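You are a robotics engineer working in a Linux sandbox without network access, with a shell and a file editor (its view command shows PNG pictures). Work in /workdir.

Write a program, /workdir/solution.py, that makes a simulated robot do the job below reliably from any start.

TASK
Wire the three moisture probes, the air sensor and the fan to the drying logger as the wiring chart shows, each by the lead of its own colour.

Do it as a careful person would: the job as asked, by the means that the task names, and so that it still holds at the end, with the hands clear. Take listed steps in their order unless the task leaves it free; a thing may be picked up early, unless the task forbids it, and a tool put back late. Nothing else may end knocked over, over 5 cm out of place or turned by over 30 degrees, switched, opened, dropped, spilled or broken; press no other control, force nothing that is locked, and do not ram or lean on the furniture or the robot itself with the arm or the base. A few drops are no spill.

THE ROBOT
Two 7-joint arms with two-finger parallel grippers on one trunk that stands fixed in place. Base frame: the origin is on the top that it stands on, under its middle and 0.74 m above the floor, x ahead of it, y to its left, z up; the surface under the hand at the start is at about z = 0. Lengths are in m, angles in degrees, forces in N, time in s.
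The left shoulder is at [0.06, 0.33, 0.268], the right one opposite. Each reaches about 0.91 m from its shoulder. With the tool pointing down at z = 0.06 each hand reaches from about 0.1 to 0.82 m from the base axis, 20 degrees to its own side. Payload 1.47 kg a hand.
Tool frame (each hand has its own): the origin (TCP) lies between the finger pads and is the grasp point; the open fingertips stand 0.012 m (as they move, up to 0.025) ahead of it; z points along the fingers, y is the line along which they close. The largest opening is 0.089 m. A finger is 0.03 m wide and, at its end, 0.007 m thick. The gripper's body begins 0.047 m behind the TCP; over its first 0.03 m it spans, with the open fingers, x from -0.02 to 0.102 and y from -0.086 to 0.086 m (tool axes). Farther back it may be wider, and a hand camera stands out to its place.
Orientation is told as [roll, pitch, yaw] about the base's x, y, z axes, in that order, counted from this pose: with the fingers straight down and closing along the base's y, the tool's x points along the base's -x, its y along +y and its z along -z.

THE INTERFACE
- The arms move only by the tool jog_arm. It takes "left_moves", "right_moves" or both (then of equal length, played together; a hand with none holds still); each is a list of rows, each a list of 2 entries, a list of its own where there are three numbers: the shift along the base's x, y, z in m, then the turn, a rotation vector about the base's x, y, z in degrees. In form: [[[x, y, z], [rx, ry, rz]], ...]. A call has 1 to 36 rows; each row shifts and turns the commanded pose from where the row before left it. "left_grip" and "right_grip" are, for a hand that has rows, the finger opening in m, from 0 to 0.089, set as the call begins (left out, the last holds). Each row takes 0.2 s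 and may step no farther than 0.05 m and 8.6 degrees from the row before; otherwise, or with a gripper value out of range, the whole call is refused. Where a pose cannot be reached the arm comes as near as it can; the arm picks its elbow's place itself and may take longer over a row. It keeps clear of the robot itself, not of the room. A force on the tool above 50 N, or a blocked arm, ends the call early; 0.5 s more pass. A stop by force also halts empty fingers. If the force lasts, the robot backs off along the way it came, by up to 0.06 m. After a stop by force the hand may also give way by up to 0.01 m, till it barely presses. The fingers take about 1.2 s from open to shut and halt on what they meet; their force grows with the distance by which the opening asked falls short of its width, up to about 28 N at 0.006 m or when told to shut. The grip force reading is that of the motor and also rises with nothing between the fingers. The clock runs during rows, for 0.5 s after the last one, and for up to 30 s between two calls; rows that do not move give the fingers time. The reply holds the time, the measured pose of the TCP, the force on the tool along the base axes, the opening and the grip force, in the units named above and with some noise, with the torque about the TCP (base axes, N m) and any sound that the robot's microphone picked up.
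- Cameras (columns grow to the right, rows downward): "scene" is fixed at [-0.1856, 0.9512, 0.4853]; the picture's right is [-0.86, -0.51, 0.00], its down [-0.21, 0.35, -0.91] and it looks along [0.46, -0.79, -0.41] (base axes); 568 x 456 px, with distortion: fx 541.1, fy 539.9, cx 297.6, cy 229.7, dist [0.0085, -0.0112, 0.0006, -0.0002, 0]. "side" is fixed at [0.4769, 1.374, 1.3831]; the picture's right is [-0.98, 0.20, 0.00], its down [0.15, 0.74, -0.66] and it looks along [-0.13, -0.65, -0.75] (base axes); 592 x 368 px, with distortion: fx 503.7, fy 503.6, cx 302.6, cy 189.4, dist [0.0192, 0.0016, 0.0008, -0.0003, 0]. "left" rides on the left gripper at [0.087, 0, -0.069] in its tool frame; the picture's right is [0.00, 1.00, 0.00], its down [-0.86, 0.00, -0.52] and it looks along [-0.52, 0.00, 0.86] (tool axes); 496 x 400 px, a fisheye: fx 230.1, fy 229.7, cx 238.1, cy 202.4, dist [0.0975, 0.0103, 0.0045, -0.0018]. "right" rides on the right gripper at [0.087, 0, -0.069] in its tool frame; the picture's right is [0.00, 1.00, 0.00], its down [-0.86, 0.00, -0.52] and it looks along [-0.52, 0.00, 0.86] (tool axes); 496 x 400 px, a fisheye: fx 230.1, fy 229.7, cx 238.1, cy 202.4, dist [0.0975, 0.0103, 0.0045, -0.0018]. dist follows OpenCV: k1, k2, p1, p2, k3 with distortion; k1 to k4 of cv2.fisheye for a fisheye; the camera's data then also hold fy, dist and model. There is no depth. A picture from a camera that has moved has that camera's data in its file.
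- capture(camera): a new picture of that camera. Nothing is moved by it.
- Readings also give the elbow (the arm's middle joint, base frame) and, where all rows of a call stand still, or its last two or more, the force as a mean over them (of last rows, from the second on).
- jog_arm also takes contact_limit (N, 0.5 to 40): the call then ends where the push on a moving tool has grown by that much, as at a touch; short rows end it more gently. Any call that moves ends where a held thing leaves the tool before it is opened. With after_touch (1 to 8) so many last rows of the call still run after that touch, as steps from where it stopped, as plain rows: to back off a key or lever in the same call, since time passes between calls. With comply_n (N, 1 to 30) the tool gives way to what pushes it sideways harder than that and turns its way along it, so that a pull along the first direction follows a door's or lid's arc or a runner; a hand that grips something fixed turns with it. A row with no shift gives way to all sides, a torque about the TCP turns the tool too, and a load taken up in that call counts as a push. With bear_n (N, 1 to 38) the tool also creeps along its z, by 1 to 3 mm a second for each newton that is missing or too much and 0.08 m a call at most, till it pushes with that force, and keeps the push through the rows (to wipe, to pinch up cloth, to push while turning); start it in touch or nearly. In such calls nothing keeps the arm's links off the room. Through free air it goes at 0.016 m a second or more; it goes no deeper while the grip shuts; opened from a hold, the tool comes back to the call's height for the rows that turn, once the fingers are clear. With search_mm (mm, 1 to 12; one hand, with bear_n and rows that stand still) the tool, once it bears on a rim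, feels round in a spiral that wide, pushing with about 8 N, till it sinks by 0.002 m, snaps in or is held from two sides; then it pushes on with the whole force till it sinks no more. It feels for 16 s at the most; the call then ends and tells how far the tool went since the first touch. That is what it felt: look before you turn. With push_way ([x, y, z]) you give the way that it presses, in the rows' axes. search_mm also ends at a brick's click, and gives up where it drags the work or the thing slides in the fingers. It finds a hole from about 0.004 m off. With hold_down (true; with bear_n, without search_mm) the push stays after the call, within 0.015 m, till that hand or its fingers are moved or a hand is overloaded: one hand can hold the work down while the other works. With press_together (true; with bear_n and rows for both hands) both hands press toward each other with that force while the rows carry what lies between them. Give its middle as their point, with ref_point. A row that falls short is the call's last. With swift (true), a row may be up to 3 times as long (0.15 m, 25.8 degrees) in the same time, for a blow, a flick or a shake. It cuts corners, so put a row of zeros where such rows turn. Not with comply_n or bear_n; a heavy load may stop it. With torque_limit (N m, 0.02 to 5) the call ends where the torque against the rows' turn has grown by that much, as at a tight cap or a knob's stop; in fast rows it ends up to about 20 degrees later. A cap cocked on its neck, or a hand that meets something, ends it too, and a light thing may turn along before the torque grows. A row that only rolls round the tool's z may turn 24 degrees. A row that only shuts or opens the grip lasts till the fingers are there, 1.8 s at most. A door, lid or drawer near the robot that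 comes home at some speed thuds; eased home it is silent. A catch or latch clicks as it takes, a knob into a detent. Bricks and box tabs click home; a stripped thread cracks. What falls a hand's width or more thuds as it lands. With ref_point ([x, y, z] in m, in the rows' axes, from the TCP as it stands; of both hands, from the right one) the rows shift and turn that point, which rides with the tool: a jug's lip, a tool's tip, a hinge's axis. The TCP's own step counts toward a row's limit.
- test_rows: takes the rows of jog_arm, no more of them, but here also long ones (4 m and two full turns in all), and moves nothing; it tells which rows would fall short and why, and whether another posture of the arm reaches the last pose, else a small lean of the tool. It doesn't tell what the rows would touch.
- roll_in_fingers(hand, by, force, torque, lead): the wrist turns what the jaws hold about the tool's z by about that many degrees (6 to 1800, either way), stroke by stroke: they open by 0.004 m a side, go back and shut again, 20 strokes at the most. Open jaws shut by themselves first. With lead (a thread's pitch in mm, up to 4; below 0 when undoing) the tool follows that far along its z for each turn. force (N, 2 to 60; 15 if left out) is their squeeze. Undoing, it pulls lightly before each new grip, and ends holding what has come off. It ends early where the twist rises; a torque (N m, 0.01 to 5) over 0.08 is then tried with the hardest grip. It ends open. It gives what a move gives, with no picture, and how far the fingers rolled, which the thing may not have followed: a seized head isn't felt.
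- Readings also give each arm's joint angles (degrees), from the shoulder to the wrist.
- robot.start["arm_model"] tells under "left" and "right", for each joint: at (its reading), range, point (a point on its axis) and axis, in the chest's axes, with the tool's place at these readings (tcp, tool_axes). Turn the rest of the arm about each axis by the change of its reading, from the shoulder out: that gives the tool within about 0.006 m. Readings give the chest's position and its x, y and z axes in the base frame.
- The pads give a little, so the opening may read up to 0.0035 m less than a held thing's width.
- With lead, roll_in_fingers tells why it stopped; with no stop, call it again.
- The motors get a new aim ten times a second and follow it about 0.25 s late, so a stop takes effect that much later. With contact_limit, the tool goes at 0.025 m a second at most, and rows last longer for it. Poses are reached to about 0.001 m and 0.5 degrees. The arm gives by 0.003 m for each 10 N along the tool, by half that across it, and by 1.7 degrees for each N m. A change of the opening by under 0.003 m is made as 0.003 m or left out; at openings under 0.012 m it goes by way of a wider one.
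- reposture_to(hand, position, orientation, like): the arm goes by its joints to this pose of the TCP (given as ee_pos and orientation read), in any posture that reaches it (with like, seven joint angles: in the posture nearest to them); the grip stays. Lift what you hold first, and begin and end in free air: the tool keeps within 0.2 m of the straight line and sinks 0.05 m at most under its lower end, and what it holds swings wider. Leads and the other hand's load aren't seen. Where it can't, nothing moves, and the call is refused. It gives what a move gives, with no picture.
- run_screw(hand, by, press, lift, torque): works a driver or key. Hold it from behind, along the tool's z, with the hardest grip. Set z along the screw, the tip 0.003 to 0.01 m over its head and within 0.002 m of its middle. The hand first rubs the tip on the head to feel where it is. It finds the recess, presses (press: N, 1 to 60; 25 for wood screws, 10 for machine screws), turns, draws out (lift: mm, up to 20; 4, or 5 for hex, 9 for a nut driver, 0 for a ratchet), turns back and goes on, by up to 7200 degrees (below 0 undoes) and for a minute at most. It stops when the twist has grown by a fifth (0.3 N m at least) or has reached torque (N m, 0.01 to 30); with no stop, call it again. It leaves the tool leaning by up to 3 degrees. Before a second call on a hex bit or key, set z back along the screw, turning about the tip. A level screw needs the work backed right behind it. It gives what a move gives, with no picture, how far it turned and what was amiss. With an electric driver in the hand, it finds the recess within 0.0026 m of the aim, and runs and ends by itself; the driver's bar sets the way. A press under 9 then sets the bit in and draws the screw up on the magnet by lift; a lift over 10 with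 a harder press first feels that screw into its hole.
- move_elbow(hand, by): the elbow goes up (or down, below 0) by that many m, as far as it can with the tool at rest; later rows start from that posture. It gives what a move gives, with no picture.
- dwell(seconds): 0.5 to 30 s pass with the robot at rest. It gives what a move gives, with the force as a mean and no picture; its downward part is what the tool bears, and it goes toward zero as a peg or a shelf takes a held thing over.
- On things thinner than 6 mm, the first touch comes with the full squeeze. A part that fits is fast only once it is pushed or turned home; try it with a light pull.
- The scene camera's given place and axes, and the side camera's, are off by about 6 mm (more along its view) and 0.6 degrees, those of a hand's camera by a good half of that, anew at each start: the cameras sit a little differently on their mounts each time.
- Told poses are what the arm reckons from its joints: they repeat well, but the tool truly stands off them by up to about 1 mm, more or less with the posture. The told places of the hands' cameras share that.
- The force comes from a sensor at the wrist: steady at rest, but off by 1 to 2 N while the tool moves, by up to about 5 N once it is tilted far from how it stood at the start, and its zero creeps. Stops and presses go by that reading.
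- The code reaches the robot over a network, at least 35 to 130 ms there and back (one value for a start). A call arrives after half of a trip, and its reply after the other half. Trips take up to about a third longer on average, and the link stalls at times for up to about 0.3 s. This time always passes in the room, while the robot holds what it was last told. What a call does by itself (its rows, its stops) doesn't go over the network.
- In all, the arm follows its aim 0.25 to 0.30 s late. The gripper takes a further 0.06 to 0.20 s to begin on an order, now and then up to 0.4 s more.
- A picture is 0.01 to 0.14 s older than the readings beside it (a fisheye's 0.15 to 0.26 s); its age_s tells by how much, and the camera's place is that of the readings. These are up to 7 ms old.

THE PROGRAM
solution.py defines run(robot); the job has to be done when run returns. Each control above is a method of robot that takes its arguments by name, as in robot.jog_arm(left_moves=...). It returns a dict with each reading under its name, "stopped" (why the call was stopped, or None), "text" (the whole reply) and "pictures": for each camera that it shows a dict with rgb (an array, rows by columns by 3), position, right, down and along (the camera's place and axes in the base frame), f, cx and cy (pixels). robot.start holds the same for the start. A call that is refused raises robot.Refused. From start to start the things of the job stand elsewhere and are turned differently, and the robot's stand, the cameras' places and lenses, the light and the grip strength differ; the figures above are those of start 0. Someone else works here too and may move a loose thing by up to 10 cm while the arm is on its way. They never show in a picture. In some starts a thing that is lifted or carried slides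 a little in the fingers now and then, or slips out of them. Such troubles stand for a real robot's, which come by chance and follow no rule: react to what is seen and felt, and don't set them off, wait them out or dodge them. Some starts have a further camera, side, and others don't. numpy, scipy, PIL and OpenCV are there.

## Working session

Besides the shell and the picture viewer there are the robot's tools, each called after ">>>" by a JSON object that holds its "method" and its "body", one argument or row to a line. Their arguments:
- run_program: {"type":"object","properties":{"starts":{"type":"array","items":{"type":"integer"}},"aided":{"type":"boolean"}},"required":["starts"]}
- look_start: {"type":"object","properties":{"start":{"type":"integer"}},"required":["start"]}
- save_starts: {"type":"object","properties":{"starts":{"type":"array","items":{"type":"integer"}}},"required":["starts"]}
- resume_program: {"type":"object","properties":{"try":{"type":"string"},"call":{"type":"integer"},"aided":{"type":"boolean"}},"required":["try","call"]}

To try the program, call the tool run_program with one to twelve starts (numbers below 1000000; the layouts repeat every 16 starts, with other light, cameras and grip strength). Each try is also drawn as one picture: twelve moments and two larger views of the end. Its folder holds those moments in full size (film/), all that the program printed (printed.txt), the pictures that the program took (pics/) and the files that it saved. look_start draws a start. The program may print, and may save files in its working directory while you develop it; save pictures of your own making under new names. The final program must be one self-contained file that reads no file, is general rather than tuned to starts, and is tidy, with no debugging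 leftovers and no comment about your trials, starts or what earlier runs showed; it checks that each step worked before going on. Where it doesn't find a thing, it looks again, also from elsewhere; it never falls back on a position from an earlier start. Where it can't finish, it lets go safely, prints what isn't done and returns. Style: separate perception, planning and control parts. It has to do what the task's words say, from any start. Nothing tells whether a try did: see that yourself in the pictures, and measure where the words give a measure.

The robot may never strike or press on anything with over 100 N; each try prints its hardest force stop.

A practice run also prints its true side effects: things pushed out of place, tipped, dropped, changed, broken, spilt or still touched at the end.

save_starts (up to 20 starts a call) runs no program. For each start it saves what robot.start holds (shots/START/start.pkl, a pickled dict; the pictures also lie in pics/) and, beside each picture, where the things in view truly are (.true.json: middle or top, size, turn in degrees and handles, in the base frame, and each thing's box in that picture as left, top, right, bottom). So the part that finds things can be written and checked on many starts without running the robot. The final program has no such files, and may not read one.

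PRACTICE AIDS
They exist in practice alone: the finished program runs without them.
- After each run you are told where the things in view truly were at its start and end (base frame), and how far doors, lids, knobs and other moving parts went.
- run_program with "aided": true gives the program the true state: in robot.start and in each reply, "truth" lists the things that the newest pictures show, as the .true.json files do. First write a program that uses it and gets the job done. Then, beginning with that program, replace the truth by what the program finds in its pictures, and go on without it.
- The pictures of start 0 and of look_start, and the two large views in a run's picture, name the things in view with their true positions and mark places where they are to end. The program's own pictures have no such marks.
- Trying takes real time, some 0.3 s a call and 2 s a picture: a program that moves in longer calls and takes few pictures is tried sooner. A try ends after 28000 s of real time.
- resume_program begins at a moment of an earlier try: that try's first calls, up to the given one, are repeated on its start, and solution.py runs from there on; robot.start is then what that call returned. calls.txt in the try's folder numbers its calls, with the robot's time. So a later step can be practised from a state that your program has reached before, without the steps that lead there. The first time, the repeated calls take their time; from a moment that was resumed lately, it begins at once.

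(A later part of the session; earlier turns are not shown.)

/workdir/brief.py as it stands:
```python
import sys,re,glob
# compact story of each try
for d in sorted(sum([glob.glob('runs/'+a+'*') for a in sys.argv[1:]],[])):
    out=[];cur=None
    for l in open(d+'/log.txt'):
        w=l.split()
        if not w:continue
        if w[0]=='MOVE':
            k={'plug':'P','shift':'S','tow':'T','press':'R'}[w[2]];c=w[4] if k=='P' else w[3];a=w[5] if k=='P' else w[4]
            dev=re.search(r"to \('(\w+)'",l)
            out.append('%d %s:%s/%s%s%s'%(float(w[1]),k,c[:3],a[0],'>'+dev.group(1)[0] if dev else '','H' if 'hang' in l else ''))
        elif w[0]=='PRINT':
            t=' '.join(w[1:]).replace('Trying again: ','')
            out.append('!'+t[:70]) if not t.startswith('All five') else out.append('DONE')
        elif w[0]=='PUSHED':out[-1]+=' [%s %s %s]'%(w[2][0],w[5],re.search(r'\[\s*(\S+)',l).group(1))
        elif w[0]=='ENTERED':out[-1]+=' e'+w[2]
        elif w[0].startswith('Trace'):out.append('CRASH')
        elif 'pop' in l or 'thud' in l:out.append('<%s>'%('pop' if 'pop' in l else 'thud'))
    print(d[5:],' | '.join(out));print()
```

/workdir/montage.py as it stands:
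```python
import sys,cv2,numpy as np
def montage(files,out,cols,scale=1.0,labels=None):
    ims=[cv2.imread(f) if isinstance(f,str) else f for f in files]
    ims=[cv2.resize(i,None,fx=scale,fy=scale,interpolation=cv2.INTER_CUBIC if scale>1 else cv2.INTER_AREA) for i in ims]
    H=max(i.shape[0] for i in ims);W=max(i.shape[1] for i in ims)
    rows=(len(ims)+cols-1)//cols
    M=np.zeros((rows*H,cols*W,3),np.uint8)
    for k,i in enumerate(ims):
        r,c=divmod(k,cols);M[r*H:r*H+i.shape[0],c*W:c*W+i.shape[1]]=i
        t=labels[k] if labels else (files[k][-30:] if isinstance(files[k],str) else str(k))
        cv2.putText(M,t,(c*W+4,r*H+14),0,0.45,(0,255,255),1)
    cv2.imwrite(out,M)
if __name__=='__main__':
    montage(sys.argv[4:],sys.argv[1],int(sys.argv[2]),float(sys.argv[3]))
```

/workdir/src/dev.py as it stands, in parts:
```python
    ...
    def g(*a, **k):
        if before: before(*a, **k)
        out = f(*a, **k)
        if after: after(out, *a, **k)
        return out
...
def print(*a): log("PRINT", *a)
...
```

>>> {"method": "run_program", "body": {
  "starts": [19,20,21,22,23,25,26,27,28,29,30,31]
}}

```text
start 19: the simulator could not run this start; take another

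start 20: the simulator could not run this start; take another

start 21: the program ran to its end; ended at 3529 s after 1763 calls; force stops 0; side effects: none; picture: runs/013_start21/film.png
truly, at the start (base frame, m): blue lead middle [0.244, 0.072, 0.003]; blue plug middle [0.327, 0.156, 0.007], turned -77.0 degrees; blue plug middle [0.356, 0.033, 0.007], turned -77.0 degrees; white lead middle [0.223, -0.127, 0.003]; white plug middle [0.319, -0.058, 0.007], turned -86.0 degrees; white plug middle [0.328, -0.184, 0.007], turned -86.0 degrees; red lead middle [0.243, -0.312, 0.003]; red plug middle [0.336, -0.236, 0.007], turned -83.0 degrees; red plug middle [0.349, -0.36, 0.007], turned -83.0 degrees; black lead middle [0.203, -0.448, 0.004]; black plug middle [0.301, -0.408, 0.007], turned -103.0 degrees; black plug middle [0.276, -0.529, 0.007], turned -103.0 degrees; yellow lead middle [0.158, -0.628, 0.003]; yellow plug middle [0.264, -0.576, 0.007], turned -96.0 degrees; yellow plug middle [0.251, -0.701, 0.007], turned -96.0 degrees
truly, at the end (base frame, m): blue lead middle [0.277, 0.005, 0.017]; blue plug middle [0.395, -0.015, 0.045], turned -90.0 degrees; blue plug middle [0.361, 0.04, 0.007], turned -57.0 degrees; white lead middle [0.306, -0.381, 0.022]; white plug middle [0.395, -0.5, 0.045], turned -90.0 degrees; white plug middle [0.395, -0.344, 0.045], turned -90.0 degrees; red lead middle [0.289, -0.083, 0.018]; red plug middle [0.395, -0.256, 0.045], turned -90.0 degrees; red plug middle [0.395, 0.08, 0.045], turned 90.0 degrees; black lead middle [0.286, -0.5, 0.022]; black plug middle [0.385, -0.62, 0.045], turned 90.0 degrees; black plug middle [0.385, -0.388, 0.045], turned -90.0 degrees; yellow lead middle [0.308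, -0.167, 0.036]; yellow plug middle [0.395, -0.11, 0.045], turned -90.0 degrees; yellow plug middle [0.395, -0.3, 0.045], turned -90.0 degrees

start 22: the program did not end by itself; ended at 2218 s after 1119 calls; force stops 0; side effects: none; picture: runs/013_start22/film.png
truly, at the start (base frame, m): blue lead middle [0.231, 0.387, 0.003]; blue plug middle [0.336, 0.442, 0.007], turned -94.0 degrees; blue plug middle [0.326, 0.316, 0.007], turned -94.0 degrees; white lead middle [0.231, 0.152, 0.003]; white plug middle [0.307, 0.241, 0.007], turned -72.0 degrees; white plug middle [0.345, 0.121, 0.007], turned -72.0 degrees; red lead middle [0.202, 0.012, 0.003]; red plug middle [0.304, 0.074, 0.007], turned -87.0 degrees; red plug middle [0.3, -0.052, 0.007], turned -93.0 degrees; black lead middle [0.274, -0.104, 0.003]; black plug middle [0.337, -0.013, 0.007], turned -70.0 degrees; black plug middle [0.381, -0.131, 0.007], turned -69.0 degrees; yellow lead middle [0.283, -0.288, 0.003]; yellow plug middle [0.397, -0.255, 0.007], turned -106.0 degrees; yellow plug middle [0.361, -0.376, 0.007], turned -106.0 degrees; wiring chart middle [0.655, -0.139, 0.169], turned -93.0 degrees
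truly, at the end (base frame, m): blue lead middle [0.237, 0.425, 0.024]; blue plug middle [0.395, 0.285, 0.045], turned -90.0 degrees; blue plug middle [0.281, 0.436, 0.008], turned 40.0 degrees; white lead middle [0.294, -0.119, 0.029]; white plug middle [0.395, -0.2, 0.045], turned -90.0 degrees; white plug middle [0.395, -0.044, 0.045], turned -90.0 degrees; red lead middle [0.286, 0.224, 0.022]; red plug middle [0.395, 0.044, 0.045], turned -90.0 degrees; red plug middle [0.395, 0.38, 0.045], turned 90.0 degrees; black lead middle [0.293, -0.19, 0.018]; black plug middle [0.385, -0.088, 0.045], turned -90.0 degrees; black plug middle [0.385, -0.32, 0.045], turned -90.0 degrees; yellow lead middle [0.283, -0.288, 0.003]; yellow plug middle [0.397, -0.255, 0.007], turned -106.0 degrees; yellow plug middle [0.361, -0.376, 0.007], turned -106.0 degrees; wiring chart middle [0.655, -0.139, 0.169], turned -93.0 degrees

start 23: the program ran to its end; ended at 2444 s after 1176 calls; force stops 0; side effects: none; picture: runs/013_start23/film.png
truly, at the start (base frame, m): blue lead middle [0.115, 0.533, 0.003]; blue plug middle [0.219, 0.588, 0.007], turned -95.0 degrees; blue plug middle [0.209, 0.462, 0.007], turned -95.0 degrees; white lead middle [0.226, 0.392, 0.003]; white plug middle [0.344, 0.435, 0.007], turned -112.0 degrees; white plug middle [0.297, 0.319, 0.007], turned -112.0 degrees; red lead middle [0.216, 0.204, 0.003]; red plug middle [0.321, 0.252, 0.007], turned -93.0 degrees; red plug middle [0.313, 0.135, 0.007], turned -98.0 degrees; black lead middle [0.213, 0.109, 0.003]; black plug middle [0.309, 0.155, 0.007], turned -104.0 degrees; black plug middle [0.299, 0.034, 0.007], turned -95.0 degrees; yellow lead middle [0.255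, -0.139, 0.003]; yellow plug middle [0.348, -0.066, 0.007], turned -84.0 degrees; yellow plug middle [0.361, -0.191, 0.007], turned -84.0 degrees; wiring chart middle [0.666, 0.047, 0.169], turned -93.0 degrees
truly, at the end (base frame, m): blue lead middle [0.298, 0.391, 0.013]; blue plug middle [0.395, 0.485, 0.045], turned -90.0 degrees; blue plug middle [0.395, 0.288, 0.045], turned -90.0 degrees; white lead middle [0.305, 0.102, 0.033]; white plug middle [0.395, 0.0, 0.045], turned -90.0 degrees; white plug middle [0.395, 0.156, 0.045], turned -90.0 degrees; red lead middle [0.288, 0.419, 0.024]; red plug middle [0.395, 0.244, 0.045], turned -90.0 degrees; red plug middle [0.395, 0.58, 0.045], turned 90.0 degrees; black lead middle [0.298, 0.079, 0.054]; black plug middle [0.384, -0.119, 0.045], turned 87.0 degrees; black plug middle [0.384, 0.112, 0.044], turned -89.0 degrees; yellow lead middle [0.295, 0.244, 0.043]; yellow plug middle [0.395, 0.39, 0.045], turned -90.0 degrees; yellow plug middle [0.395, 0.2, 0.045], turned -90.0 degrees

start 25: the program ran to its end; ended at 3151 s after 1501 calls; force stops 0; side effects: none; picture: runs/013_start25/film.png
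truly, at the start (base frame, m): blue lead middle [0.136, 0.578, 0.003]; blue plug middle [0.254, 0.584, 0.007], turned -119.0 degrees; blue plug middle [0.193, 0.474, 0.007], turned -119.0 degrees; white lead middle [0.23, 0.369, 0.003]; white plug middle [0.328, 0.435, 0.007], turned -88.0 degrees; white plug middle [0.332, 0.309, 0.007], turned -88.0 degrees; red lead middle [0.219, 0.095, 0.003]; red plug middle [0.318, 0.159, 0.007], turned -90.0 degrees; red plug middle [0.32, 0.032, 0.007], turned -89.0 degrees; black lead middle [0.265, 0.127, 0.004]; black plug middle [0.348, 0.2, 0.007], turned -83.0 degrees; black plug middle [0.362, 0.074, 0.007], turned -84.0 degrees; yellow lead middle [0.138, -0.115, 0.003]; yellow plug middle [0.246, -0.065, 0.007], turned -97.0 degrees; yellow plug middle [0.229, -0.19, 0.007], turned -97.0 degrees; wiring chart middle [0.633, 0.026, 0.169], turned -84.0 degrees
truly, at the end (base frame, m): blue lead middle [0.298, 0.387, 0.014]; blue plug middle [0.395, 0.485, 0.045], turned -90.0 degrees; blue plug middle [0.395, 0.288, 0.045], turned -90.0 degrees; white lead middle [0.304, 0.107, 0.029]; white plug middle [0.394, 0.0, 0.045], turned -90.0 degrees; white plug middle [0.395, 0.156, 0.045], turned -90.0 degrees; red lead middle [0.306, 0.415, 0.031]; red plug middle [0.395, 0.58, 0.045], turned -90.0 degrees; red plug middle [0.395, 0.244, 0.045], turned -90.0 degrees; black lead middle [0.309, -0.015, 0.023]; black plug middle [0.385, 0.112, 0.045], turned -89.0 degrees; black plug middle [0.383, -0.12, 0.044], turned -90.0 degrees; yellow lead middle [0.301, 0.331, 0.03]; yellow plug middle [0.395, 0.39, 0.045], turned 90.0 degrees; yellow plug middle [0.395, 0.2, 0.045], turned -90.0 degrees

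start 26: the simulator could not run this start; take another

start 27: the program ran to its end; ended at 3595 s after 1784 calls; force stops 0; side effects: none; picture: runs/013_start27/film.png
truly, at the start (base frame, m): blue lead middle [0.238, 0.228, 0.003]; blue plug middle [0.356, 0.235, 0.007], turned -119.0 degrees; blue plug middle [0.295, 0.125, 0.007], turned -119.0 degrees; white lead middle [0.166, -0.005, 0.003]; white plug middle [0.275, 0.042, 0.007], turned -99.0 degrees; white plug middle [0.256, -0.082, 0.007], turned -99.0 degrees; red lead middle [0.22, -0.191, 0.003]; red plug middle [0.319, -0.126, 0.007], turned -89.0 degrees; red plug middle [0.321, -0.252, 0.007], turned -89.0 degrees; black lead middle [0.229, -0.388, 0.003]; black plug middle [0.312, -0.316, 0.007], turned -84.0 degrees; black plug middle [0.325, -0.442, 0.007], turned -84.0 degrees; yellow lead middle [0.127, -0.501, 0.003]; yellow plug middle [0.241, -0.476, 0.007], turned -109.0 degrees; yellow plug middle [0.203, -0.589, 0.007], turned -107.0 degrees; wiring chart middle [0.624, -0.368, 0.169], turned -100.0 degrees
truly, at the end (base frame, m): blue lead middle [0.298, 0.014, 0.024]; blue plug middle [0.395, -0.112, 0.045], turned -90.0 degrees; blue plug middle [0.395, 0.085, 0.045], turned -90.0 degrees; white lead middle [0.295, -0.328, 0.028]; white plug middle [0.395, -0.4, 0.045], turned -90.0 degrees; white plug middle [0.395, -0.244, 0.045], turned -90.0 degrees; red lead middle [0.291, 0.031, 0.029]; red plug middle [0.395, -0.156, 0.045], turned -90.0 degrees; red plug middle [0.395, 0.18, 0.045], turned 90.0 degrees; black lead middle [0.299, -0.402, 0.014]; black plug middle [0.385, -0.288, 0.045], turned -90.0 degrees; black plug middle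 [0.385, -0.52, 0.044], turned -90.0 degrees; yellow lead middle [0.298, -0.077, 0.036]; yellow plug middle [0.395, -0.01, 0.045], turned 90.0 degrees; yellow plug middle [0.395, -0.2, 0.045], turned -90.0 degrees

start 28: the program ran to its end; ended at 4434 s after 2199 calls; force stops 0; side effects: none; picture: runs/013_start28/film.png
truly, at the start (base frame, m): blue lead middle [0.216, 0.307, 0.003]; blue plug middle [0.291, 0.398, 0.007], turned -72.0 degrees; blue plug middle [0.331, 0.279, 0.007], turned -71.0 degrees; white lead middle [0.255, 0.108, 0.004]; white plug middle [0.371, 0.143, 0.007], turned -101.0 degrees; white plug middle [0.347, 0.019, 0.007], turned -101.0 degrees; red lead middle [0.218, 0.018, 0.003]; red plug middle [0.318, 0.083, 0.007], turned -89.0 degrees; red plug middle [0.32, -0.043, 0.007], turned -89.0 degrees; black lead middle [0.258, -0.161, 0.003]; black plug middle [0.345, -0.094, 0.007], turned -88.0 degrees; black plug middle [0.35, -0.22, 0.007], turned -88.0 degrees; yellow lead middle [0.266, -0.406, 0.003]; yellow plug middle [0.318, -0.3, 0.007], turned -58.0 degrees; yellow plug middle [0.385, -0.407, 0.007], turned -58.0 degrees; wiring chart middle [0.649, -0.172, 0.169], turned -89.0 degrees
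truly, at the end (base frame, m): blue lead middle [0.273, 0.182, 0.027]; blue plug middle [0.395, 0.088, 0.045], turned -90.0 degrees; blue plug middle [0.395, 0.285, 0.045], turned -90.0 degrees; white lead middle [0.297, -0.104, 0.031]; white plug middle [0.395, -0.2, 0.045], turned -90.0 degrees; white plug middle [0.395, -0.044, 0.045], turned -90.0 degrees; red lead middle [0.29, 0.189, 0.037]; red plug middle [0.395, 0.38, 0.045], turned -90.0 degrees; red plug middle [0.394, 0.044, 0.045], turned 90.0 degrees; black lead middle [0.301, -0.159, 0.038]; black plug middle [0.385, -0.088, 0.045], turned -90.0 degrees; black plug middle [0.385, -0.319, 0.045], turned -92.0 degrees; yellow lead middle [0.33, 0.031, 0.045]; yellow plug middle [0.395, 0.19, 0.045], turned 90.0 degrees; yellow plug middle [0.395, 0.0, 0.045], turned -90.0 degrees

start 29: the program ran to its end; ended at 5215 s after 2587 calls; force stops 0; side effects: none; picture: runs/013_start29/film.png
truly, at the start (base frame, m): blue lead middle [0.121, 0.486, 0.003]; blue plug middle [0.178, 0.59, 0.007], turned -61.0 degrees; blue plug middle [0.239, 0.479, 0.007], turned -61.0 degrees; white lead middle [0.239, 0.371, 0.003]; white plug middle [0.345, 0.423, 0.007], turned -96.0 degrees; white plug middle [0.333, 0.298, 0.007], turned -96.0 degrees; red lead middle [0.238, 0.195, 0.003]; red plug middle [0.338, 0.26, 0.007], turned -89.0 degrees; red plug middle [0.34, 0.134, 0.007], turned -89.0 degrees; black lead middle [0.157, 0.066, 0.003]; black plug middle [0.219, 0.156, 0.007], turned -69.0 degrees; black plug middle [0.263, 0.039, 0.007], turned -69.0 degrees; yellow lead middle [0.229, -0.182, 0.003]; yellow plug middle [0.303, -0.09, 0.007], turned -71.0 degrees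; yellow plug middle [0.344, -0.209, 0.007], turned -71.0 degrees; wiring chart middle [0.649, 0.106, 0.169], turned -83.0 degrees
truly, at the end (base frame, m): blue lead middle [0.307, 0.365, 0.024]; blue plug middle [0.395, 0.485, 0.045], turned -90.0 degrees; blue plug middle [0.395, 0.288, 0.045], turned -90.0 degrees; white lead middle [0.293, 0.079, 0.036]; white plug middle [0.395, 0.0, 0.045], turned -90.0 degrees; white plug middle [0.395, 0.156, 0.045], turned -90.0 degrees; red lead middle [0.207, 0.442, 0.023]; red plug middle [0.295, 0.268, 0.008], turned 62.0 degrees; red plug middle [0.395, 0.58, 0.045], turned -90.0 degrees; black lead middle [0.253, -0.022, 0.048]; black plug middle [0.384, -0.12, 0.045], turned 90.0 degrees; black plug middle [0.385, 0.112, 0.045], turned -90.0 degrees; yellow lead middle [0.299, 0.326, 0.024]; yellow plug middle [0.395, 0.39, 0.045], turned 90.0 degrees; yellow plug middle [0.395, 0.2, 0.045], turned -90.0 degrees

start 30: the program ran to its end; ended at 3092 s after 1489 calls; force stops 0; side effects: none; picture: runs/013_start30/film.png
truly, at the start (base frame, m): blue lead middle [0.123, 0.031, 0.003]; blue plug middle [0.214, 0.106, 0.007], turned -83.0 degrees; blue plug middle [0.231, -0.019, 0.007], turned -83.0 degrees; white lead middle [0.189, -0.147, 0.003]; white plug middle [0.283, -0.074, 0.007], turned -84.0 degrees; white plug middle [0.296, -0.2, 0.007], turned -84.0 degrees; red lead middle [0.217, -0.305, 0.003]; red plug middle [0.314, -0.236, 0.007], turned -87.0 degrees; red plug middle [0.321, -0.362, 0.007], turned -87.0 degrees; black lead middle [0.151, -0.486, 0.003]; black plug middle [0.21, -0.394, 0.007], turned -68.0 degrees; black plug middle [0.258, -0.51,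 0.007], turned -68.0 degrees; yellow lead middle [0.277, -0.75, 0.003]; yellow plug middle [0.343, -0.652, 0.007], turned -66.0 degrees; yellow plug middle [0.394, -0.767, 0.007], turned -66.0 degrees
truly, at the end (base frame, m): blue lead middle [0.299, -0.094, 0.025]; blue plug middle [0.395, -0.212, 0.045], turned -90.0 degrees; blue plug middle [0.395, -0.015, 0.045], turned -90.0 degrees; white lead middle [0.301, -0.451, 0.028]; white plug middle [0.395, -0.344, 0.045], turned -90.0 degrees; white plug middle [0.395, -0.5, 0.045], turned -90.0 degrees; red lead middle [0.278, -0.093, 0.021]; red plug middle [0.395, -0.256, 0.045], turned 90.0 degrees; red plug middle [0.395, 0.08, 0.045], turned 90.0 degrees; black lead middle [0.302, -0.505, 0.013]; black plug middle [0.385, -0.388, 0.045], turned -90.0 degrees; black plug middle [0.385, -0.62, 0.044], turned -90.0 degrees; yellow lead middle [0.284, -0.187, 0.032]; yellow plug middle [0.395, -0.3, 0.045], turned -90.0 degrees; yellow plug middle [0.395, -0.11, 0.045], turned -90.0 degrees; wheel rest middle [0.34, 1.125, 0.009], turned -90.0 degrees

start 31: the program ran to its end; ended at 2416 s after 1206 calls; force stops 0; side effects: none; picture: runs/013_start31/film.png
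truly, at the start (base frame, m): blue lead middle [0.239, 0.385, 0.003]; blue plug middle [0.351, 0.423, 0.007], turned -104.0 degrees; blue plug middle [0.321, 0.3, 0.007], turned -104.0 degrees; white lead middle [0.2, 0.193, 0.003]; white plug middle [0.3, 0.257, 0.007], turned -90.0 degrees; white plug middle [0.301, 0.131, 0.007], turned -90.0 degrees; red lead middle [0.22, 0.035, 0.003]; red plug middle [0.332, 0.074, 0.007], turned -103.0 degrees; red plug middle [0.303, -0.049, 0.007], turned -103.0 degrees; black lead middle [0.261, -0.082, 0.003]; black plug middle [0.32, 0.02, 0.007], turned -68.0 degrees; black plug middle [0.366, -0.097, 0.007], turned -68.0 degrees; yellow lead middle [0.244, -0.391, 0.003]; yellow plug middle [0.346, -0.33, 0.007], turned -91.0 degrees; yellow plug middle [0.343, -0.456, 0.007], turned -91.0 degrees; wiring chart middle [0.627, -0.08, 0.169], turned -87.0 degrees
truly, at the end (base frame, m): blue lead middle [0.281, 0.189, 0.021]; blue plug middle [0.395, 0.285, 0.045], turned -90.0 degrees; blue plug middle [0.395, 0.088, 0.045], turned -90.0 degrees; white lead middle [0.298, -0.137, 0.026]; white plug middle [0.395, -0.2, 0.045], turned -90.0 degrees; white plug middle [0.395, -0.044, 0.045], turned -90.0 degrees; red lead middle [0.289, 0.237, 0.037]; red plug middle [0.395, 0.38, 0.045], turned 90.0 degrees; red plug middle [0.395, 0.044, 0.045], turned -90.0 degrees; black lead middle [0.295, -0.201, 0.021]; black plug middle [0.384, -0.088, 0.044], turned -89.0 degrees; black plug middle [0.385, -0.32, 0.045], turned -90.0 degrees; yellow lead middle [0.304, 0.131, 0.024]; yellow plug middle [0.395, 0.19, 0.045], turned 91.0 degrees; yellow plug middle [0.395, 0.0, 0.045], turned -90.0 degrees
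```

```bash
cd /workdir && cat > short.sh <<'E'
python3 brief.py "$@" | sed -E 's/something lies under (the )?fingers at (the )?/under /g; s/the //g; s/ plug//g; s/was held up: [^|]*/SNAG /g; s/is not held squarely./unsq/g; s/is not where it was seen./notthere/g; s/did not find its socket./NOSOCK/g; s/reposture_to was refused[^|]*/REFUSED /g; s/ e[0-9.]+ \[T [^]]*\]/ ok/g; s/ e[0-9.]+ \[F [^]]*\] \[T [^]]*\]/ okR/g; s/ \| !/!/g; s/ +\|/|/g; s/\| /|/g'
E
bash short.sh 013; tail -3 runs/013_start22/log.txt | cut -c1-200; cat runs/013_start22/printed.txt | tail -5
```

```text
013_start19 208 P:bla/r>l ok|327 P:bla/r>b ok|467 P:whi/r>l ok|610 P:whi/r>w ok!A view is left out: REFUSED|779 P:blu/l>b ok|882 P:blu/l>l!REFUSED|948 S:blu/l!REFUSED|1014 P:blu/r>l!right arm cannot get there.|1067 S:blu/r!right arm cannot get there.|1134 P:blu/l>l!REFUSED|1198 T:blu/l!left hand SNAG|1279 T:blu/l|1378 P:blu/l>l

013_start20 196 P:yel/r>l ok|331 P:yel/l>y ok|488 P:bla/r>lH ok|637 P:bla/r>b ok|774 P:blu/l>b ok|916 P:blu/l>l!left fingers closed to 2.7 mm.|1000 T:blu/l!REFUSED|1070 P:whi/l>lH e12.0

013_start21 194 P:whi/r>l ok|345 P:whi/r>w ok|501 P:red/r>lH ok|689 P:red/l>r ok|826 P:blu/l>b ok|957 P:yel/r>l ok|1097 P:yel/r>y!yellow unsq|1218 P:yel/l>y!yellow unsq|1304 P:yel/r>y ok|1438 P:bla/r>lH ok|1653 P:bla/r>b okR|1882 T:blu/l!under blue cable.|2026 T:blu/r!under blue cable.|2158 T:blu/r!under blue cable.|2304 T:blu/l!under blue cable.|2443 T:blu/r!right hand SNAG|2529 T:blu/l!under blue cable.|2663 T:blu/r!under blue cable.|2797 T:blu/l!under blue cable.|2940 T:blu/l!under blue cable.|3070 T:blu/r!under blue cable.|3202 T:blu/r!under blue cable.|3268 T:blu/l!under blue cable.|3336 T:blu/r!under blue cable.!Giving up: no way was found to take hold of remaining leads.!Not wired: blue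 lead(s).

013_start22 204 P:bla/r>l ok|314 T:bla/r|414 P:bla/r>b ok|555 P:whi/l>l ok|684 P:whi/l>w ok|837 P:red/l>lH ok|1014 P:red/l>r ok|1168 P:blu/l>b ok|1322 P:blu/l>l!under blue.|1402 S:blu/l!under blue.|1489 P:blu/l>l!under blue.|1575 S:blu/l!under blue.|1658 P:blu/r>l!under blue.|1735 T:blu/l|1848 P:blu/l>l!under blue.|1943 S:blu/l!under blue.|2034 P:blu/l>l!under blue.|2127 T:blu/l!A view is left out: REFUSED 

013_start23 171 P:bla/l>lH ok|343 P:bla/r>b ok|471 P:whi/l>l ok|627 P:whi/l>w okR|825 P:blu/l>b ok|971 P:blu/l>l!blue unsq|1082 P:blu/l>l ok|1218 P:red/l>lH ok|1440 P:red/l>r ok|1592 P:yel/r>l ok|1755 P:yel/l>y!left hand SNAG|1880 P:yel/l>y!left hand SNAG|2036 S:yel/l|2146 P:yel/l>y!yellow unsq|2245 P:yel/l>y ok|DONE

013_start25 187 P:bla/l>l ok|298 T:bla/l|390 P:bla/r>b!under black.|454 S:bla/r!under black.|527 P:bla/l>b okR|645 P:whi/l>l ok|792 P:whi/l>w ok|951 P:blu/l>b ok|1083 P:blu/l>l!blue unsq|1201 P:blu/l>l ok|1407 P:yel/l>yH!under yellow.|1491 P:red/l>lH ok|1711 P:red/l>r!under red.|1796 T:red/l|1903 P:red/l>r!under red.|1993 S:red/l!under red.|2074 S:red/r!right hand SNAG|2207 P:red/l>r!red unsq|2310 T:red/r|2402 T:red/r!right hand SNAG|2513 P:red/l>r ok|2700 P:yel/l>l ok|2871 S:yel/r|2967 P:yel/l>y ok|DONE

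013_start26 186 P:red/l>l ok|328 P:red/l>r ok|473 P:bla/l>l ok|602 P:bla/l>b ok|742 P:whi/l>lH!white notthere|819 S:whi/l|923 P:blu/l>bH ok|1207 P:blu/l>l

013_start27 209 P:bla/r>l ok|350 P:bla/r>b ok|473 P:whi/r>l ok|640 P:whi/r>w ok|802 P:blu/l>b ok|928 P:blu/l>l ok|1086 P:red/r>lH ok|1256 P:red/l>r ok|1407 P:yel/r>l ok|1580 P:yel/r>y!under yellow.|1672 S:yel/r!REFUSED|1757 P:yel/r>y!REFUSED!A view is left out: REFUSED|1833 S:yel/r!REFUSED|1919 T:yel/r!under yellow cable.|2019 P:yel/r>y!yellow unsq|2158 P:yel/l>y!yellow NOSOCK|2622 P:yel/l>y!yellow NOSOCK|3121 S:yel/l|3235 P:yel/l>y!under yellow.|3315 T:yel/l!left hand SNAG|3426 P:yel/l>y ok|DONE

013_start28 205 P:bla/r>l ok|325 P:bla/r>b ok|462 P:whi/r>l ok|590 P:whi/r>w ok|761 P:blu/l>b ok|879 P:blu/l>l!blue unsq|961 S:blu/l|1066 P:blu/r>l ok|1186 P:red/l>lH!left hand SNAG|1268 P:red/r>lH!red unsq|1362 P:yel/r>l ok|1536 P:yel/r>y ok|1706 S:red/l!red notthere|1769 S:red/r!right hand SNAG|1878 T:blu/l|1979 T:blu/r!under blue cable.|2049 T:blu/l!under blue cable.|2128 T:blu/r!under blue cable.|2229 T:blu/r!under blue cable.|2314 T:blu/l!under blue cable.|2394 T:blu/l!left hand SNAG|2502 T:blu/r!right hand SNAG|2605 T:blu/l!left hand SNAG|2704 P:red/r>lH!red unsq|2813 P:red/l>rH ok|3058 P:red/l>l ok|3256 T:blu/r!right hand SNAG|3357 T:blu/l!left hand SNAG|3440 T:blu/r!right hand SNAG|3531 T:blu/l!left hand SNAG|3629 T:blu/l!left hand SNAG|3724 T:blu/r!right hand SNAG|3809 T:blu/r!under blue cable.|3886 T:blu/l!left hand SNAG|3969 T:blu/l!left hand SNAG|4058 T:blu/r!under blue cable.|4130 T:blu/l!left fingers closed to 0.0 mm.|4204 T:blu/r!right hand SNAG|4292 T:blu/l!left hand SNAG|4376 T:blu/r!right hand SNAG!Not wired: blue lead(s).

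013_start29 177 P:bla/l>lH ok|350 P:bla/r>b okR|516 P:whi/l>l ok|656 P:whi/l>w ok|803 P:blu/l>b ok|943 P:blu/l>l!blue unsq|1044 P:blu/l>l ok|1245 P:red/l>lH!red notthere|1323 S:red/l!red notthere|1402 P:yel/l>lH!left hand SNAG|1506 P:red/l>rH!red notthere|1586 P:yel/r>lH ok|1811 P:yel/l>y ok|2009 T:red/l!under red cable.|2093 S:red/r!red notthere|2159 T:red/r!under red cable.|2274 P:red/l>lH!red notthere|2335 T:red/l|2449 P:red/r>l!red NOSOCK|2991 P:red/l>lH e12.1 [F 13.0 -24.2] [F -17.2 -35.]|3339 R:red/l>l [F -17.8 -33.3]|3503 P:red/l>r ok|3701 R:red/r>l [F 8.4 0.2]|3796 T:red/l!under red cable.|3877 T:red/l!left hand SNAG|3995 T:red/l!left hand SNAG!A view is left out: REFUSED|4111 T:red/l!left fingers closed to 0.0 mm.|4195 T:red/l!left fingers closed to 0.0 mm.|4281 T:red/l!left hand SNAG!A view is left out: REFUSED|4400 S:red/l!red notthere|4478 P:red/r>l!REFUSED|4539 S:red/l!red notthere|4611 P:red/r>l!REFUSED|4672 S:red/l!red notthere|4748 T:red/l!under red cable.|4831 P:red/l>l!red notthere|4906 T:red/l!REFUSED|4985 P:red/r>l!REFUSED|5050 T:red/l!left hand SNAG|5161 P:red/l>l!red unsq!Not wired: red lead(s).

013_start30 !A view is left out: left arm was stopped: stopped (left hand):|197 P:bla/r>b e3.9 [F 12.5 -22.7] [F -9.5 -9.3]|371 R:bla/r>b [T -15.6 -21.1]|474 P:bla/r>l ok!A view is left out: REFUSED|596 P:whi/r>l ok|777 T:whi/r!under white cable.|848 S:whi/r!under white.|927 P:red/r>lH!red unsq|1028 T:whi/r!under white cable.|1118 P:blu/r>b ok|1252 P:blu/r>l ok|1418 S:red/r|1547 T:whi/r!under white cable.|1637 P:red/r>rH ok|1852 P:whi/r>w e12.3 [F 32.8 -3.1] [F 9.0 -0.1]|2230 P:red/r>l ok|2452 P:whi/r>w okR|2688 P:yel/r>lH ok|2905 P:yel/r>y ok|DONE

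013_start31 197 P:bla/r>l ok|304 T:bla/l!left hand SNAG|396 T:bla/r|487 P:bla/r>b ok|626 P:whi/l>l ok|762 P:whi/l>w okR|966 P:blu/l>b ok|1113 P:blu/l>l!blue unsq|1203 S:blu/l!left hand SNAG|1305 P:blu/r>l ok|1442 P:red/l>lH!red notthere|1508 P:yel/r>lH ok|1721 P:yel/l>y ok|1896 P:red/r>lH!red unsq|1993 P:red/r>lH ok|2224 P:red/l>r ok|DONE

    jog l 2213.8 [0.38, 0.2502, 0.2403] [0.0, 14.9, 0.1] F [-0.44, 1.51, 0.53] w 0.0888 [62, -22, -44, 129, -10, 82, -156]   
LOOK 124 left 2213.8 [0.38   0.2502 0.2403]
    rep l 2215.9 [0.3804, 0.0348, 0.2402] [0.3, 15.1, -0.1] F [-0.6, 1.8, 0.4] w 0.0888 [72, 3, -35, 110, 11, 80, -146]   
```

```bash
cd /workdir && free -m | head -2; nproc; cat /sys/fs/cgroup/memory.max /sys/fs/cgroup/memory.events 2>/dev/null | tr '\n' ' '; ls -la --time-style=full-iso runs/013_start*/log.txt | awk '{print $7,$9}' | cut -c1-8,19-; python3 - <<'E'
import montage,cv2
def crop(f): return cv2.imread(f)[:150]
L=[(21,1),(21,5),(21,6),(21,12),(22,1),(22,8),(22,9),(22,14),(29,1),(29,5),(29,6),(29,8),(29,13),(29,19)]
montage.montage([crop('runs/013_start%d/map%02d.png'%a) for a in L],'tmp/m.png',2,1.2,['%d:%d'%a for a in L])
E
```

```text
               total        used        free      shared  buff/cache   available
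Mem:            3984         297        3769          13          82        3687
2
21:58:55 runs/013_start19/log.txt
21:58:27 runs/013_start20/log.txt
22:54:30 runs/013_start21/log.txt
22:29:10 runs/013_start22/log.txt
22:43:08 runs/013_start23/log.txt
22:59:52 runs/013_start25/log.txt
21:58:27 runs/013_start26/log.txt
23:01:07 runs/013_start27/log.txt
23:24:30 runs/013_start28/log.txt
23:37:19 runs/013_start29/log.txt
22:51:04 runs/013_start30/log.txt
22:37:38 runs/013_start31/log.txt
```

View /workdir/tmp/m.png

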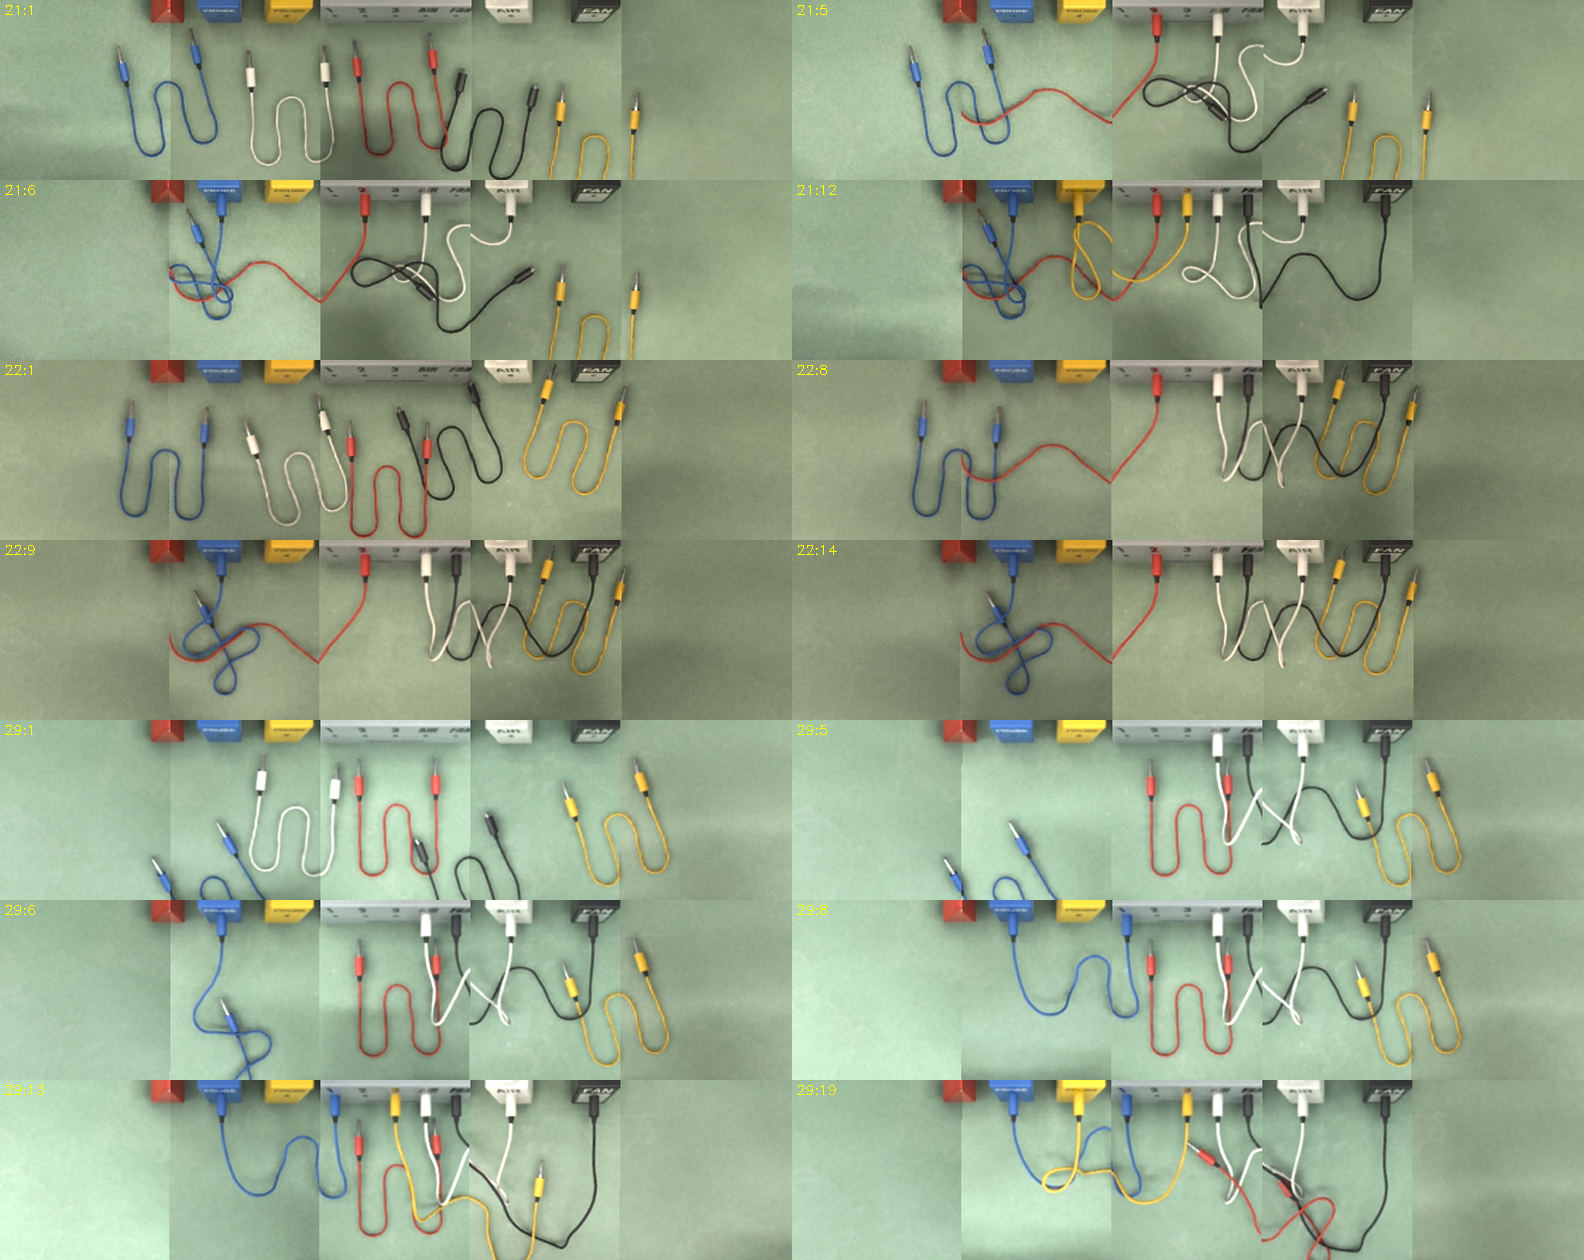

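```bash
cd /workdir && F() { sed 's/  */ /g; s/, /,/g' | cut -c1-${1:-170}; }
for s in 29 31 28; do grep -B6 "red plug is not where" runs/013_start$s/log.txt | grep -E "MOVE|CLOSE|LOOK" | head -4 | F 110; grep -m1 -B30 "red plug is not where" runs/013_start$s/log.txt | grep MOVE | F 110; done
echo; grep -E "PROT blue logger|pop" runs/013_start28/log.txt | head -14 | awk '{printf "%s ", $4}'; echo; grep -E "PROT blue blue" runs/013_start28/log.txt | head -14 | awk '{printf "%s ", $4}'; echo
grep -E "MOVE|CLOSE|TAKEN|POKED|SURVEY" runs/013_start27/log.txt | sed -n '/MOVE 2158/,/MOVE 3121/p' | F 120 | sed 's/yellow False (15.0,0.012)//' | head -32
echo; grep -h REFUSED runs/013_start{19,20,27,29}/log.txt | sed 's/reposture_to was refused: it found no way there; nothing moved//' | F | sort | uniq | head -30
```

```text
LOOK 66 left 1265.9 [0.3219 0.2603 0.1202]
CLOSE red [0.3276 0.2602 0.0073] 0.0 1.03 0
LOOK 72 left 1345.7 [0.3223 0.2599 0.1198]
CLOSE red [0.3276 0.2602 0.0073] 0.0 1.02 0
MOVE 1245.4 plug in red left lean 0.0 at [0.3226 0.2602 0.026 ] to ('logger',array([0.3987,0.2443,0.045 ])) ha
LOOK 83 left 1463.7 [0.3189 0.0775 0.1199]
CLOSE red [0.3244 0.0757 0.0073] -14.0 0.78 1
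MOVE 1442.2 plug in red left lean 0.0 at [0.318 0.0772 0.026 ] to ('logger',array([0.3995,0.0443,0.045 ])) han
LOOK 96 left 1724.5 [ 0.3169 -0.0399 0.12 ]
CLOSE red [ 0.3207 -0.0394 0.0073] -2.0 0.49 2
MOVE 1706.5 shift red left lean 0.0 at [ 0.3167 -0.0399 0.026 ] to None [ 0.1868 -0.099 0.026 ]

27.8 27.9 27.8 27.8 24.8 25.9 None None 
27.8 28.9 27.8 28.8 28.8 28.9 28.9 28.9 28.9 28.8 28.9 28.9 28.9 28.8 
MOVE 2158.6 plug in yellow left lean 0.0 at [0.2125 0.0192 0.026 ] to ('yellow',array([ 0.3997,-0.0098,0.0449])) [ 0.330
CLOSE yellow [0.2197 0.0246 0.0073] 36.0 1.02 0
TAKEN 0.5 0.0145
POKED  3.8 [-15.4 -0.2 0.9]
POKED  9.7 [-15.4 0.2 2. ]
POKED  3.5 [-15.5 0.2 1.3]
POKED  3.3 [-16. 1.4 2.5]
POKED  3.6 [-15. 0.8 1.5]
POKED  10.1 [-16.9 -0.3 0.6]
POKED  9.9 [-16.3 1. 1.2]
POKED  10.1 [-16.8 0.5 3.2]
POKED  3.9 [-16. 0.3 1.3]
POKED  3.8 [-15.2 0.6 1.2]
POKED  3.9 [-17.2 0.3 1.7]
POKED  10.0 [-16.2 -0. 1.8]
SURVEY 17 2622.8 hhehhhhhhh {'yellow': [([0.297,0.11],16,0.93,0)]}
MOVE 2622.8 plug in yellow left lean 0.0 at [0.2928 0.1085 0.026 ] to ('yellow',array([ 0.3997,-0.0098,0.0449])) [ 0.330
CLOSE yellow [0.2997 0.1106 0.0073] 18.0 1.02 0
TAKEN 0.4 0.0141
POKED  11.4 [-15.4 1.3 1.7]
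POKED  11.0 [-15.4 0.4 0.8]
POKED  5.8 [-15.5 0.9 1. ]
POKED  5.8 [-15.2 0.6 1.2]
POKED  6.0 [-15. 0.3 1.8]
POKED  11.5 [-15.4 0.5 1.7]
POKED  11.3 [-15.7 0.6 0.4]
POKED  11.5 [-16.6 0.6 1.3]
POKED  6.1 [-17. -0.2 1.4]
POKED  6.3 [-15.7 1.2 1.3]
POKED  6.4 [-17.7 0.6 2.1]
POKED  11.6 [-15.1 -0.1 -1.1]
SURVEY 18 3121.9 hhehhhhhhh {'yellow': [([0.191,-0.069],80,0.9,1),([0.18,-0.108],-112,0.69,1)]}

 REFUSED [ 0.228 -0.459 0.22 ] [-137. 44. 131. 142. 146. -74. 56.]
 REFUSED [ 0.229 -0.461 0.22 ] [-100. -31. 42. 140. -158. -66. -25.]
 REFUSED [ 0.229 -0.461 0.22 ] [-138. 43. 131. 141. 147. -73. 58.]
 REFUSED [ 0.27 -0.35 0.33] [-45. -46. 26. 132. 12. 105. 153.]
 REFUSED [ 0.27 -0.45 0.33] [-45. -36. 15. 130. 1. 98. 146.]
 REFUSED [ 0.296 -0.036 0.22 ] [ 9. -8. 46. 125. 7. 61. -161.]
 REFUSED [0.175 0.498 0.22 ] [-150. 51. 131. 144. 143. -77. 53.]
 REFUSED [0.254 0.314 0.22 ] [ -55. -35. 38. 143. -157. -67. -29.]
 REFUSED [0.268 0.291 0.22 ] [ -53. -33. 43. 140. -156. -67. -7.]
 REFUSED [0.269 0.291 0.22 ] [ -53. -33. 43. 140. -156. -67. -7.]
 REFUSED [0.27 0.277 0.33 ] [ 69. 45. 6. 35. -4. 100. -86.]
 REFUSED [0.27 0.45 0.33] [-45. -36. 15. 130. 1. 98. 147.]
 REFUSED [0.27 0.82 0.33] [-72. 11. 5. 87. -1. 82. 124.]
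 REFUSED [0.32 0.115 0.22 ] [ 27. -26. 12. 143. 6. 63. -156.]
```

```bash
cd /workdir && F() { sed 's/  */ /g; s/, /,/g' | cut -c1-${1:-170}; }
grep -B4 -m1 "A view is left out" runs/013_start30/log.txt | F 260; grep -h "^start 30\|stop" runs/013_start30/printed.txt | head -3; grep -h -o "heard[^']*" runs/0*/log.txt | sed -E 's/[0-9.]+/N/g' | sort | uniq -c; ls runs/013_start27/film | tr '\n' ' '; grep -A22 -m1 "MOVE 2158" runs/013_start27/log.txt | tail -14 | F 150
```

```text
LOOK 16 left 131.5 [ 0.2986 -0.0051 0.1401]
 jog l 132.7 [0.299,-0.0052,0.2202] [0.2,-20.1,-18.0] F [0.1,0.0,0.1] w 0.0887 [61,6,5,112,160,-51,59] 
 jog l 134.1 [0.2691,-0.0047,0.3305] [0.2,-20.0,-18.0] F [0.1,0.1,0.2] w 0.0887 [61,1,8,99,163,-68,56] 
 rep l 138.3 [0.1813,-0.2798,0.4454] [4.9,53.0,81.6] F [0.1,-0.3,-0.4] w 0.0887 [58,-2,15,104,45,37,-55] stopped (left hand): the arm was blocked (arm near the other arm); the commanded pose is now the measured one 
PRINT A view is left out: the left arm was stopped: stopped (left hand): the arm was blocked (arm near the other arm); the commanded pose is now the measured one.
    149 heard: snap
      3 heard: thud
00_0s.png 01_74s.png 02_164s.png 03_324s.png 04_613s.png 05_847s.png 06_1293s.png 07_1767s.png 08_2290s.png 09_2674s.png 10_3120s.png 11_3595s.png  jog l 2180.5 [0.2167,0.0224,0.0338] [0.1,-0.1,35.9] F [0.0,-0.4,0.1] w 0.026 [54,1,9,155,0,25,-81] {'contact_limit': 3.0} 
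 jog l 2182.6 [0.2169,0.0215,0.0253] [0.1,-0.1,35.8] F [-0.1,-0.2,0.5] w 0.026 [54,3,9,154,-1,23,-80] {'contact_limit': 3.0} stopped in row 7 (left ha
 jog l 2183.9 [0.2169,0.0214,0.0265] [0.1,-0.1,35.9] F [0.0,0.2,-0.4] w 0.026 [54,3,9,154,-1,23,-80] 
 jog l 2186.4 [0.2169,0.0214,0.0265] [0.1,-0.1,35.8] F [0.03,0.13,-0.39] w 0.0145 [54,3,9,154,-1,23,-80] {'left_grip': 0.0} 
TAKEN 0.5 0.0145
 jog l 2191.6 [0.212,0.0194,0.1198] [-0.1,0.3,36.3] F [0.3,0.1,-0.4] w 0.0145 [55,-14,9,151,4,43,-83] {'contact_limit': 5.0} 
 jog l 2196.4 [0.3072,-0.0036,0.1199] [-0.2,0.2,7.5] F [-0.1,-0.2,-0.5] w 0.0145 [51,-1,2,138,0,43,-119] {'contact_limit': 5.0} 
 jog l 2200.7 [0.3308,-0.0098,0.0636] [0.0,0.3,0.4] F [-0.4,-0.4,-0.3] w 0.0145 [50,10,2,136,0,35,-128] {'contact_limit': 5.0} 
 jog l 2202.4 [0.3305,-0.0093,0.0642] [-0.3,-0.1,-0.1] F [0.01,-0.21,-0.37] w 0.0145 [50,9,2,136,0,34,-128] 
 jog l 2204.7 [0.3454,-0.0093,0.0638] [-0.3,-0.1,-0.1] F [0.12,-0.32,-0.61] w 0.0141 [48,11,1,134,0,35,-130] {'contact_limit': 4.0} 
 jog l 2208.2 [0.3538,-0.0095,0.0636] [-0.3,-0.1,-0.1] F [-0.6,-0.2,-0.2] w 0.0141 [48,12,1,133,0,35,-131] {'contact_limit': 4.0} stopped in row 13 (l
 jog l 2209.7 [0.3541,-0.0097,0.0645] [-0.3,-0.1,-0.1] F [0.0,-0.08,-0.32] w 0.0141 [48,12,1,133,0,35,-131] 
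 jog l 2211.3 [0.3542,-0.0098,0.0641] [-0.2,0.0,-0.2] F [-3.77,0.4,0.61] w 0.0141 [48,12,1,133,0,35,-131] 
 jog l 2213.2 [0.3544,-0.0099,0.0644] [-0.1,0.5,-0.2] F [-6.08,0.29,0.29] w 0.0141 [48,12,2,132,0,36,-131] 
```

```bash
cd /workdir && python3 - <<'E'
import montage,cv2,glob
f=sorted(glob.glob('runs/013_start27/film/*'));g=sorted(glob.glob('runs/013_start30/film/*'))
print(f[8:11],g[:2])
montage.montage([f[9],f[10],g[1]]+[cv2.resize(cv2.imread('runs/013_start27/map%02d.png'%k)[:200,100:420],None,fx=2,fy=2) for k in (16,17,18)],'tmp/m.png',3,0.85)
E
```

```text
['runs/013_start27/film/08_2290s.png', 'runs/013_start27/film/09_2674s.png', 'runs/013_start27/film/10_3120s.png'] ['runs/013_start30/film/00_0s.png', 'runs/013_start30/film/01_75s.png']
```

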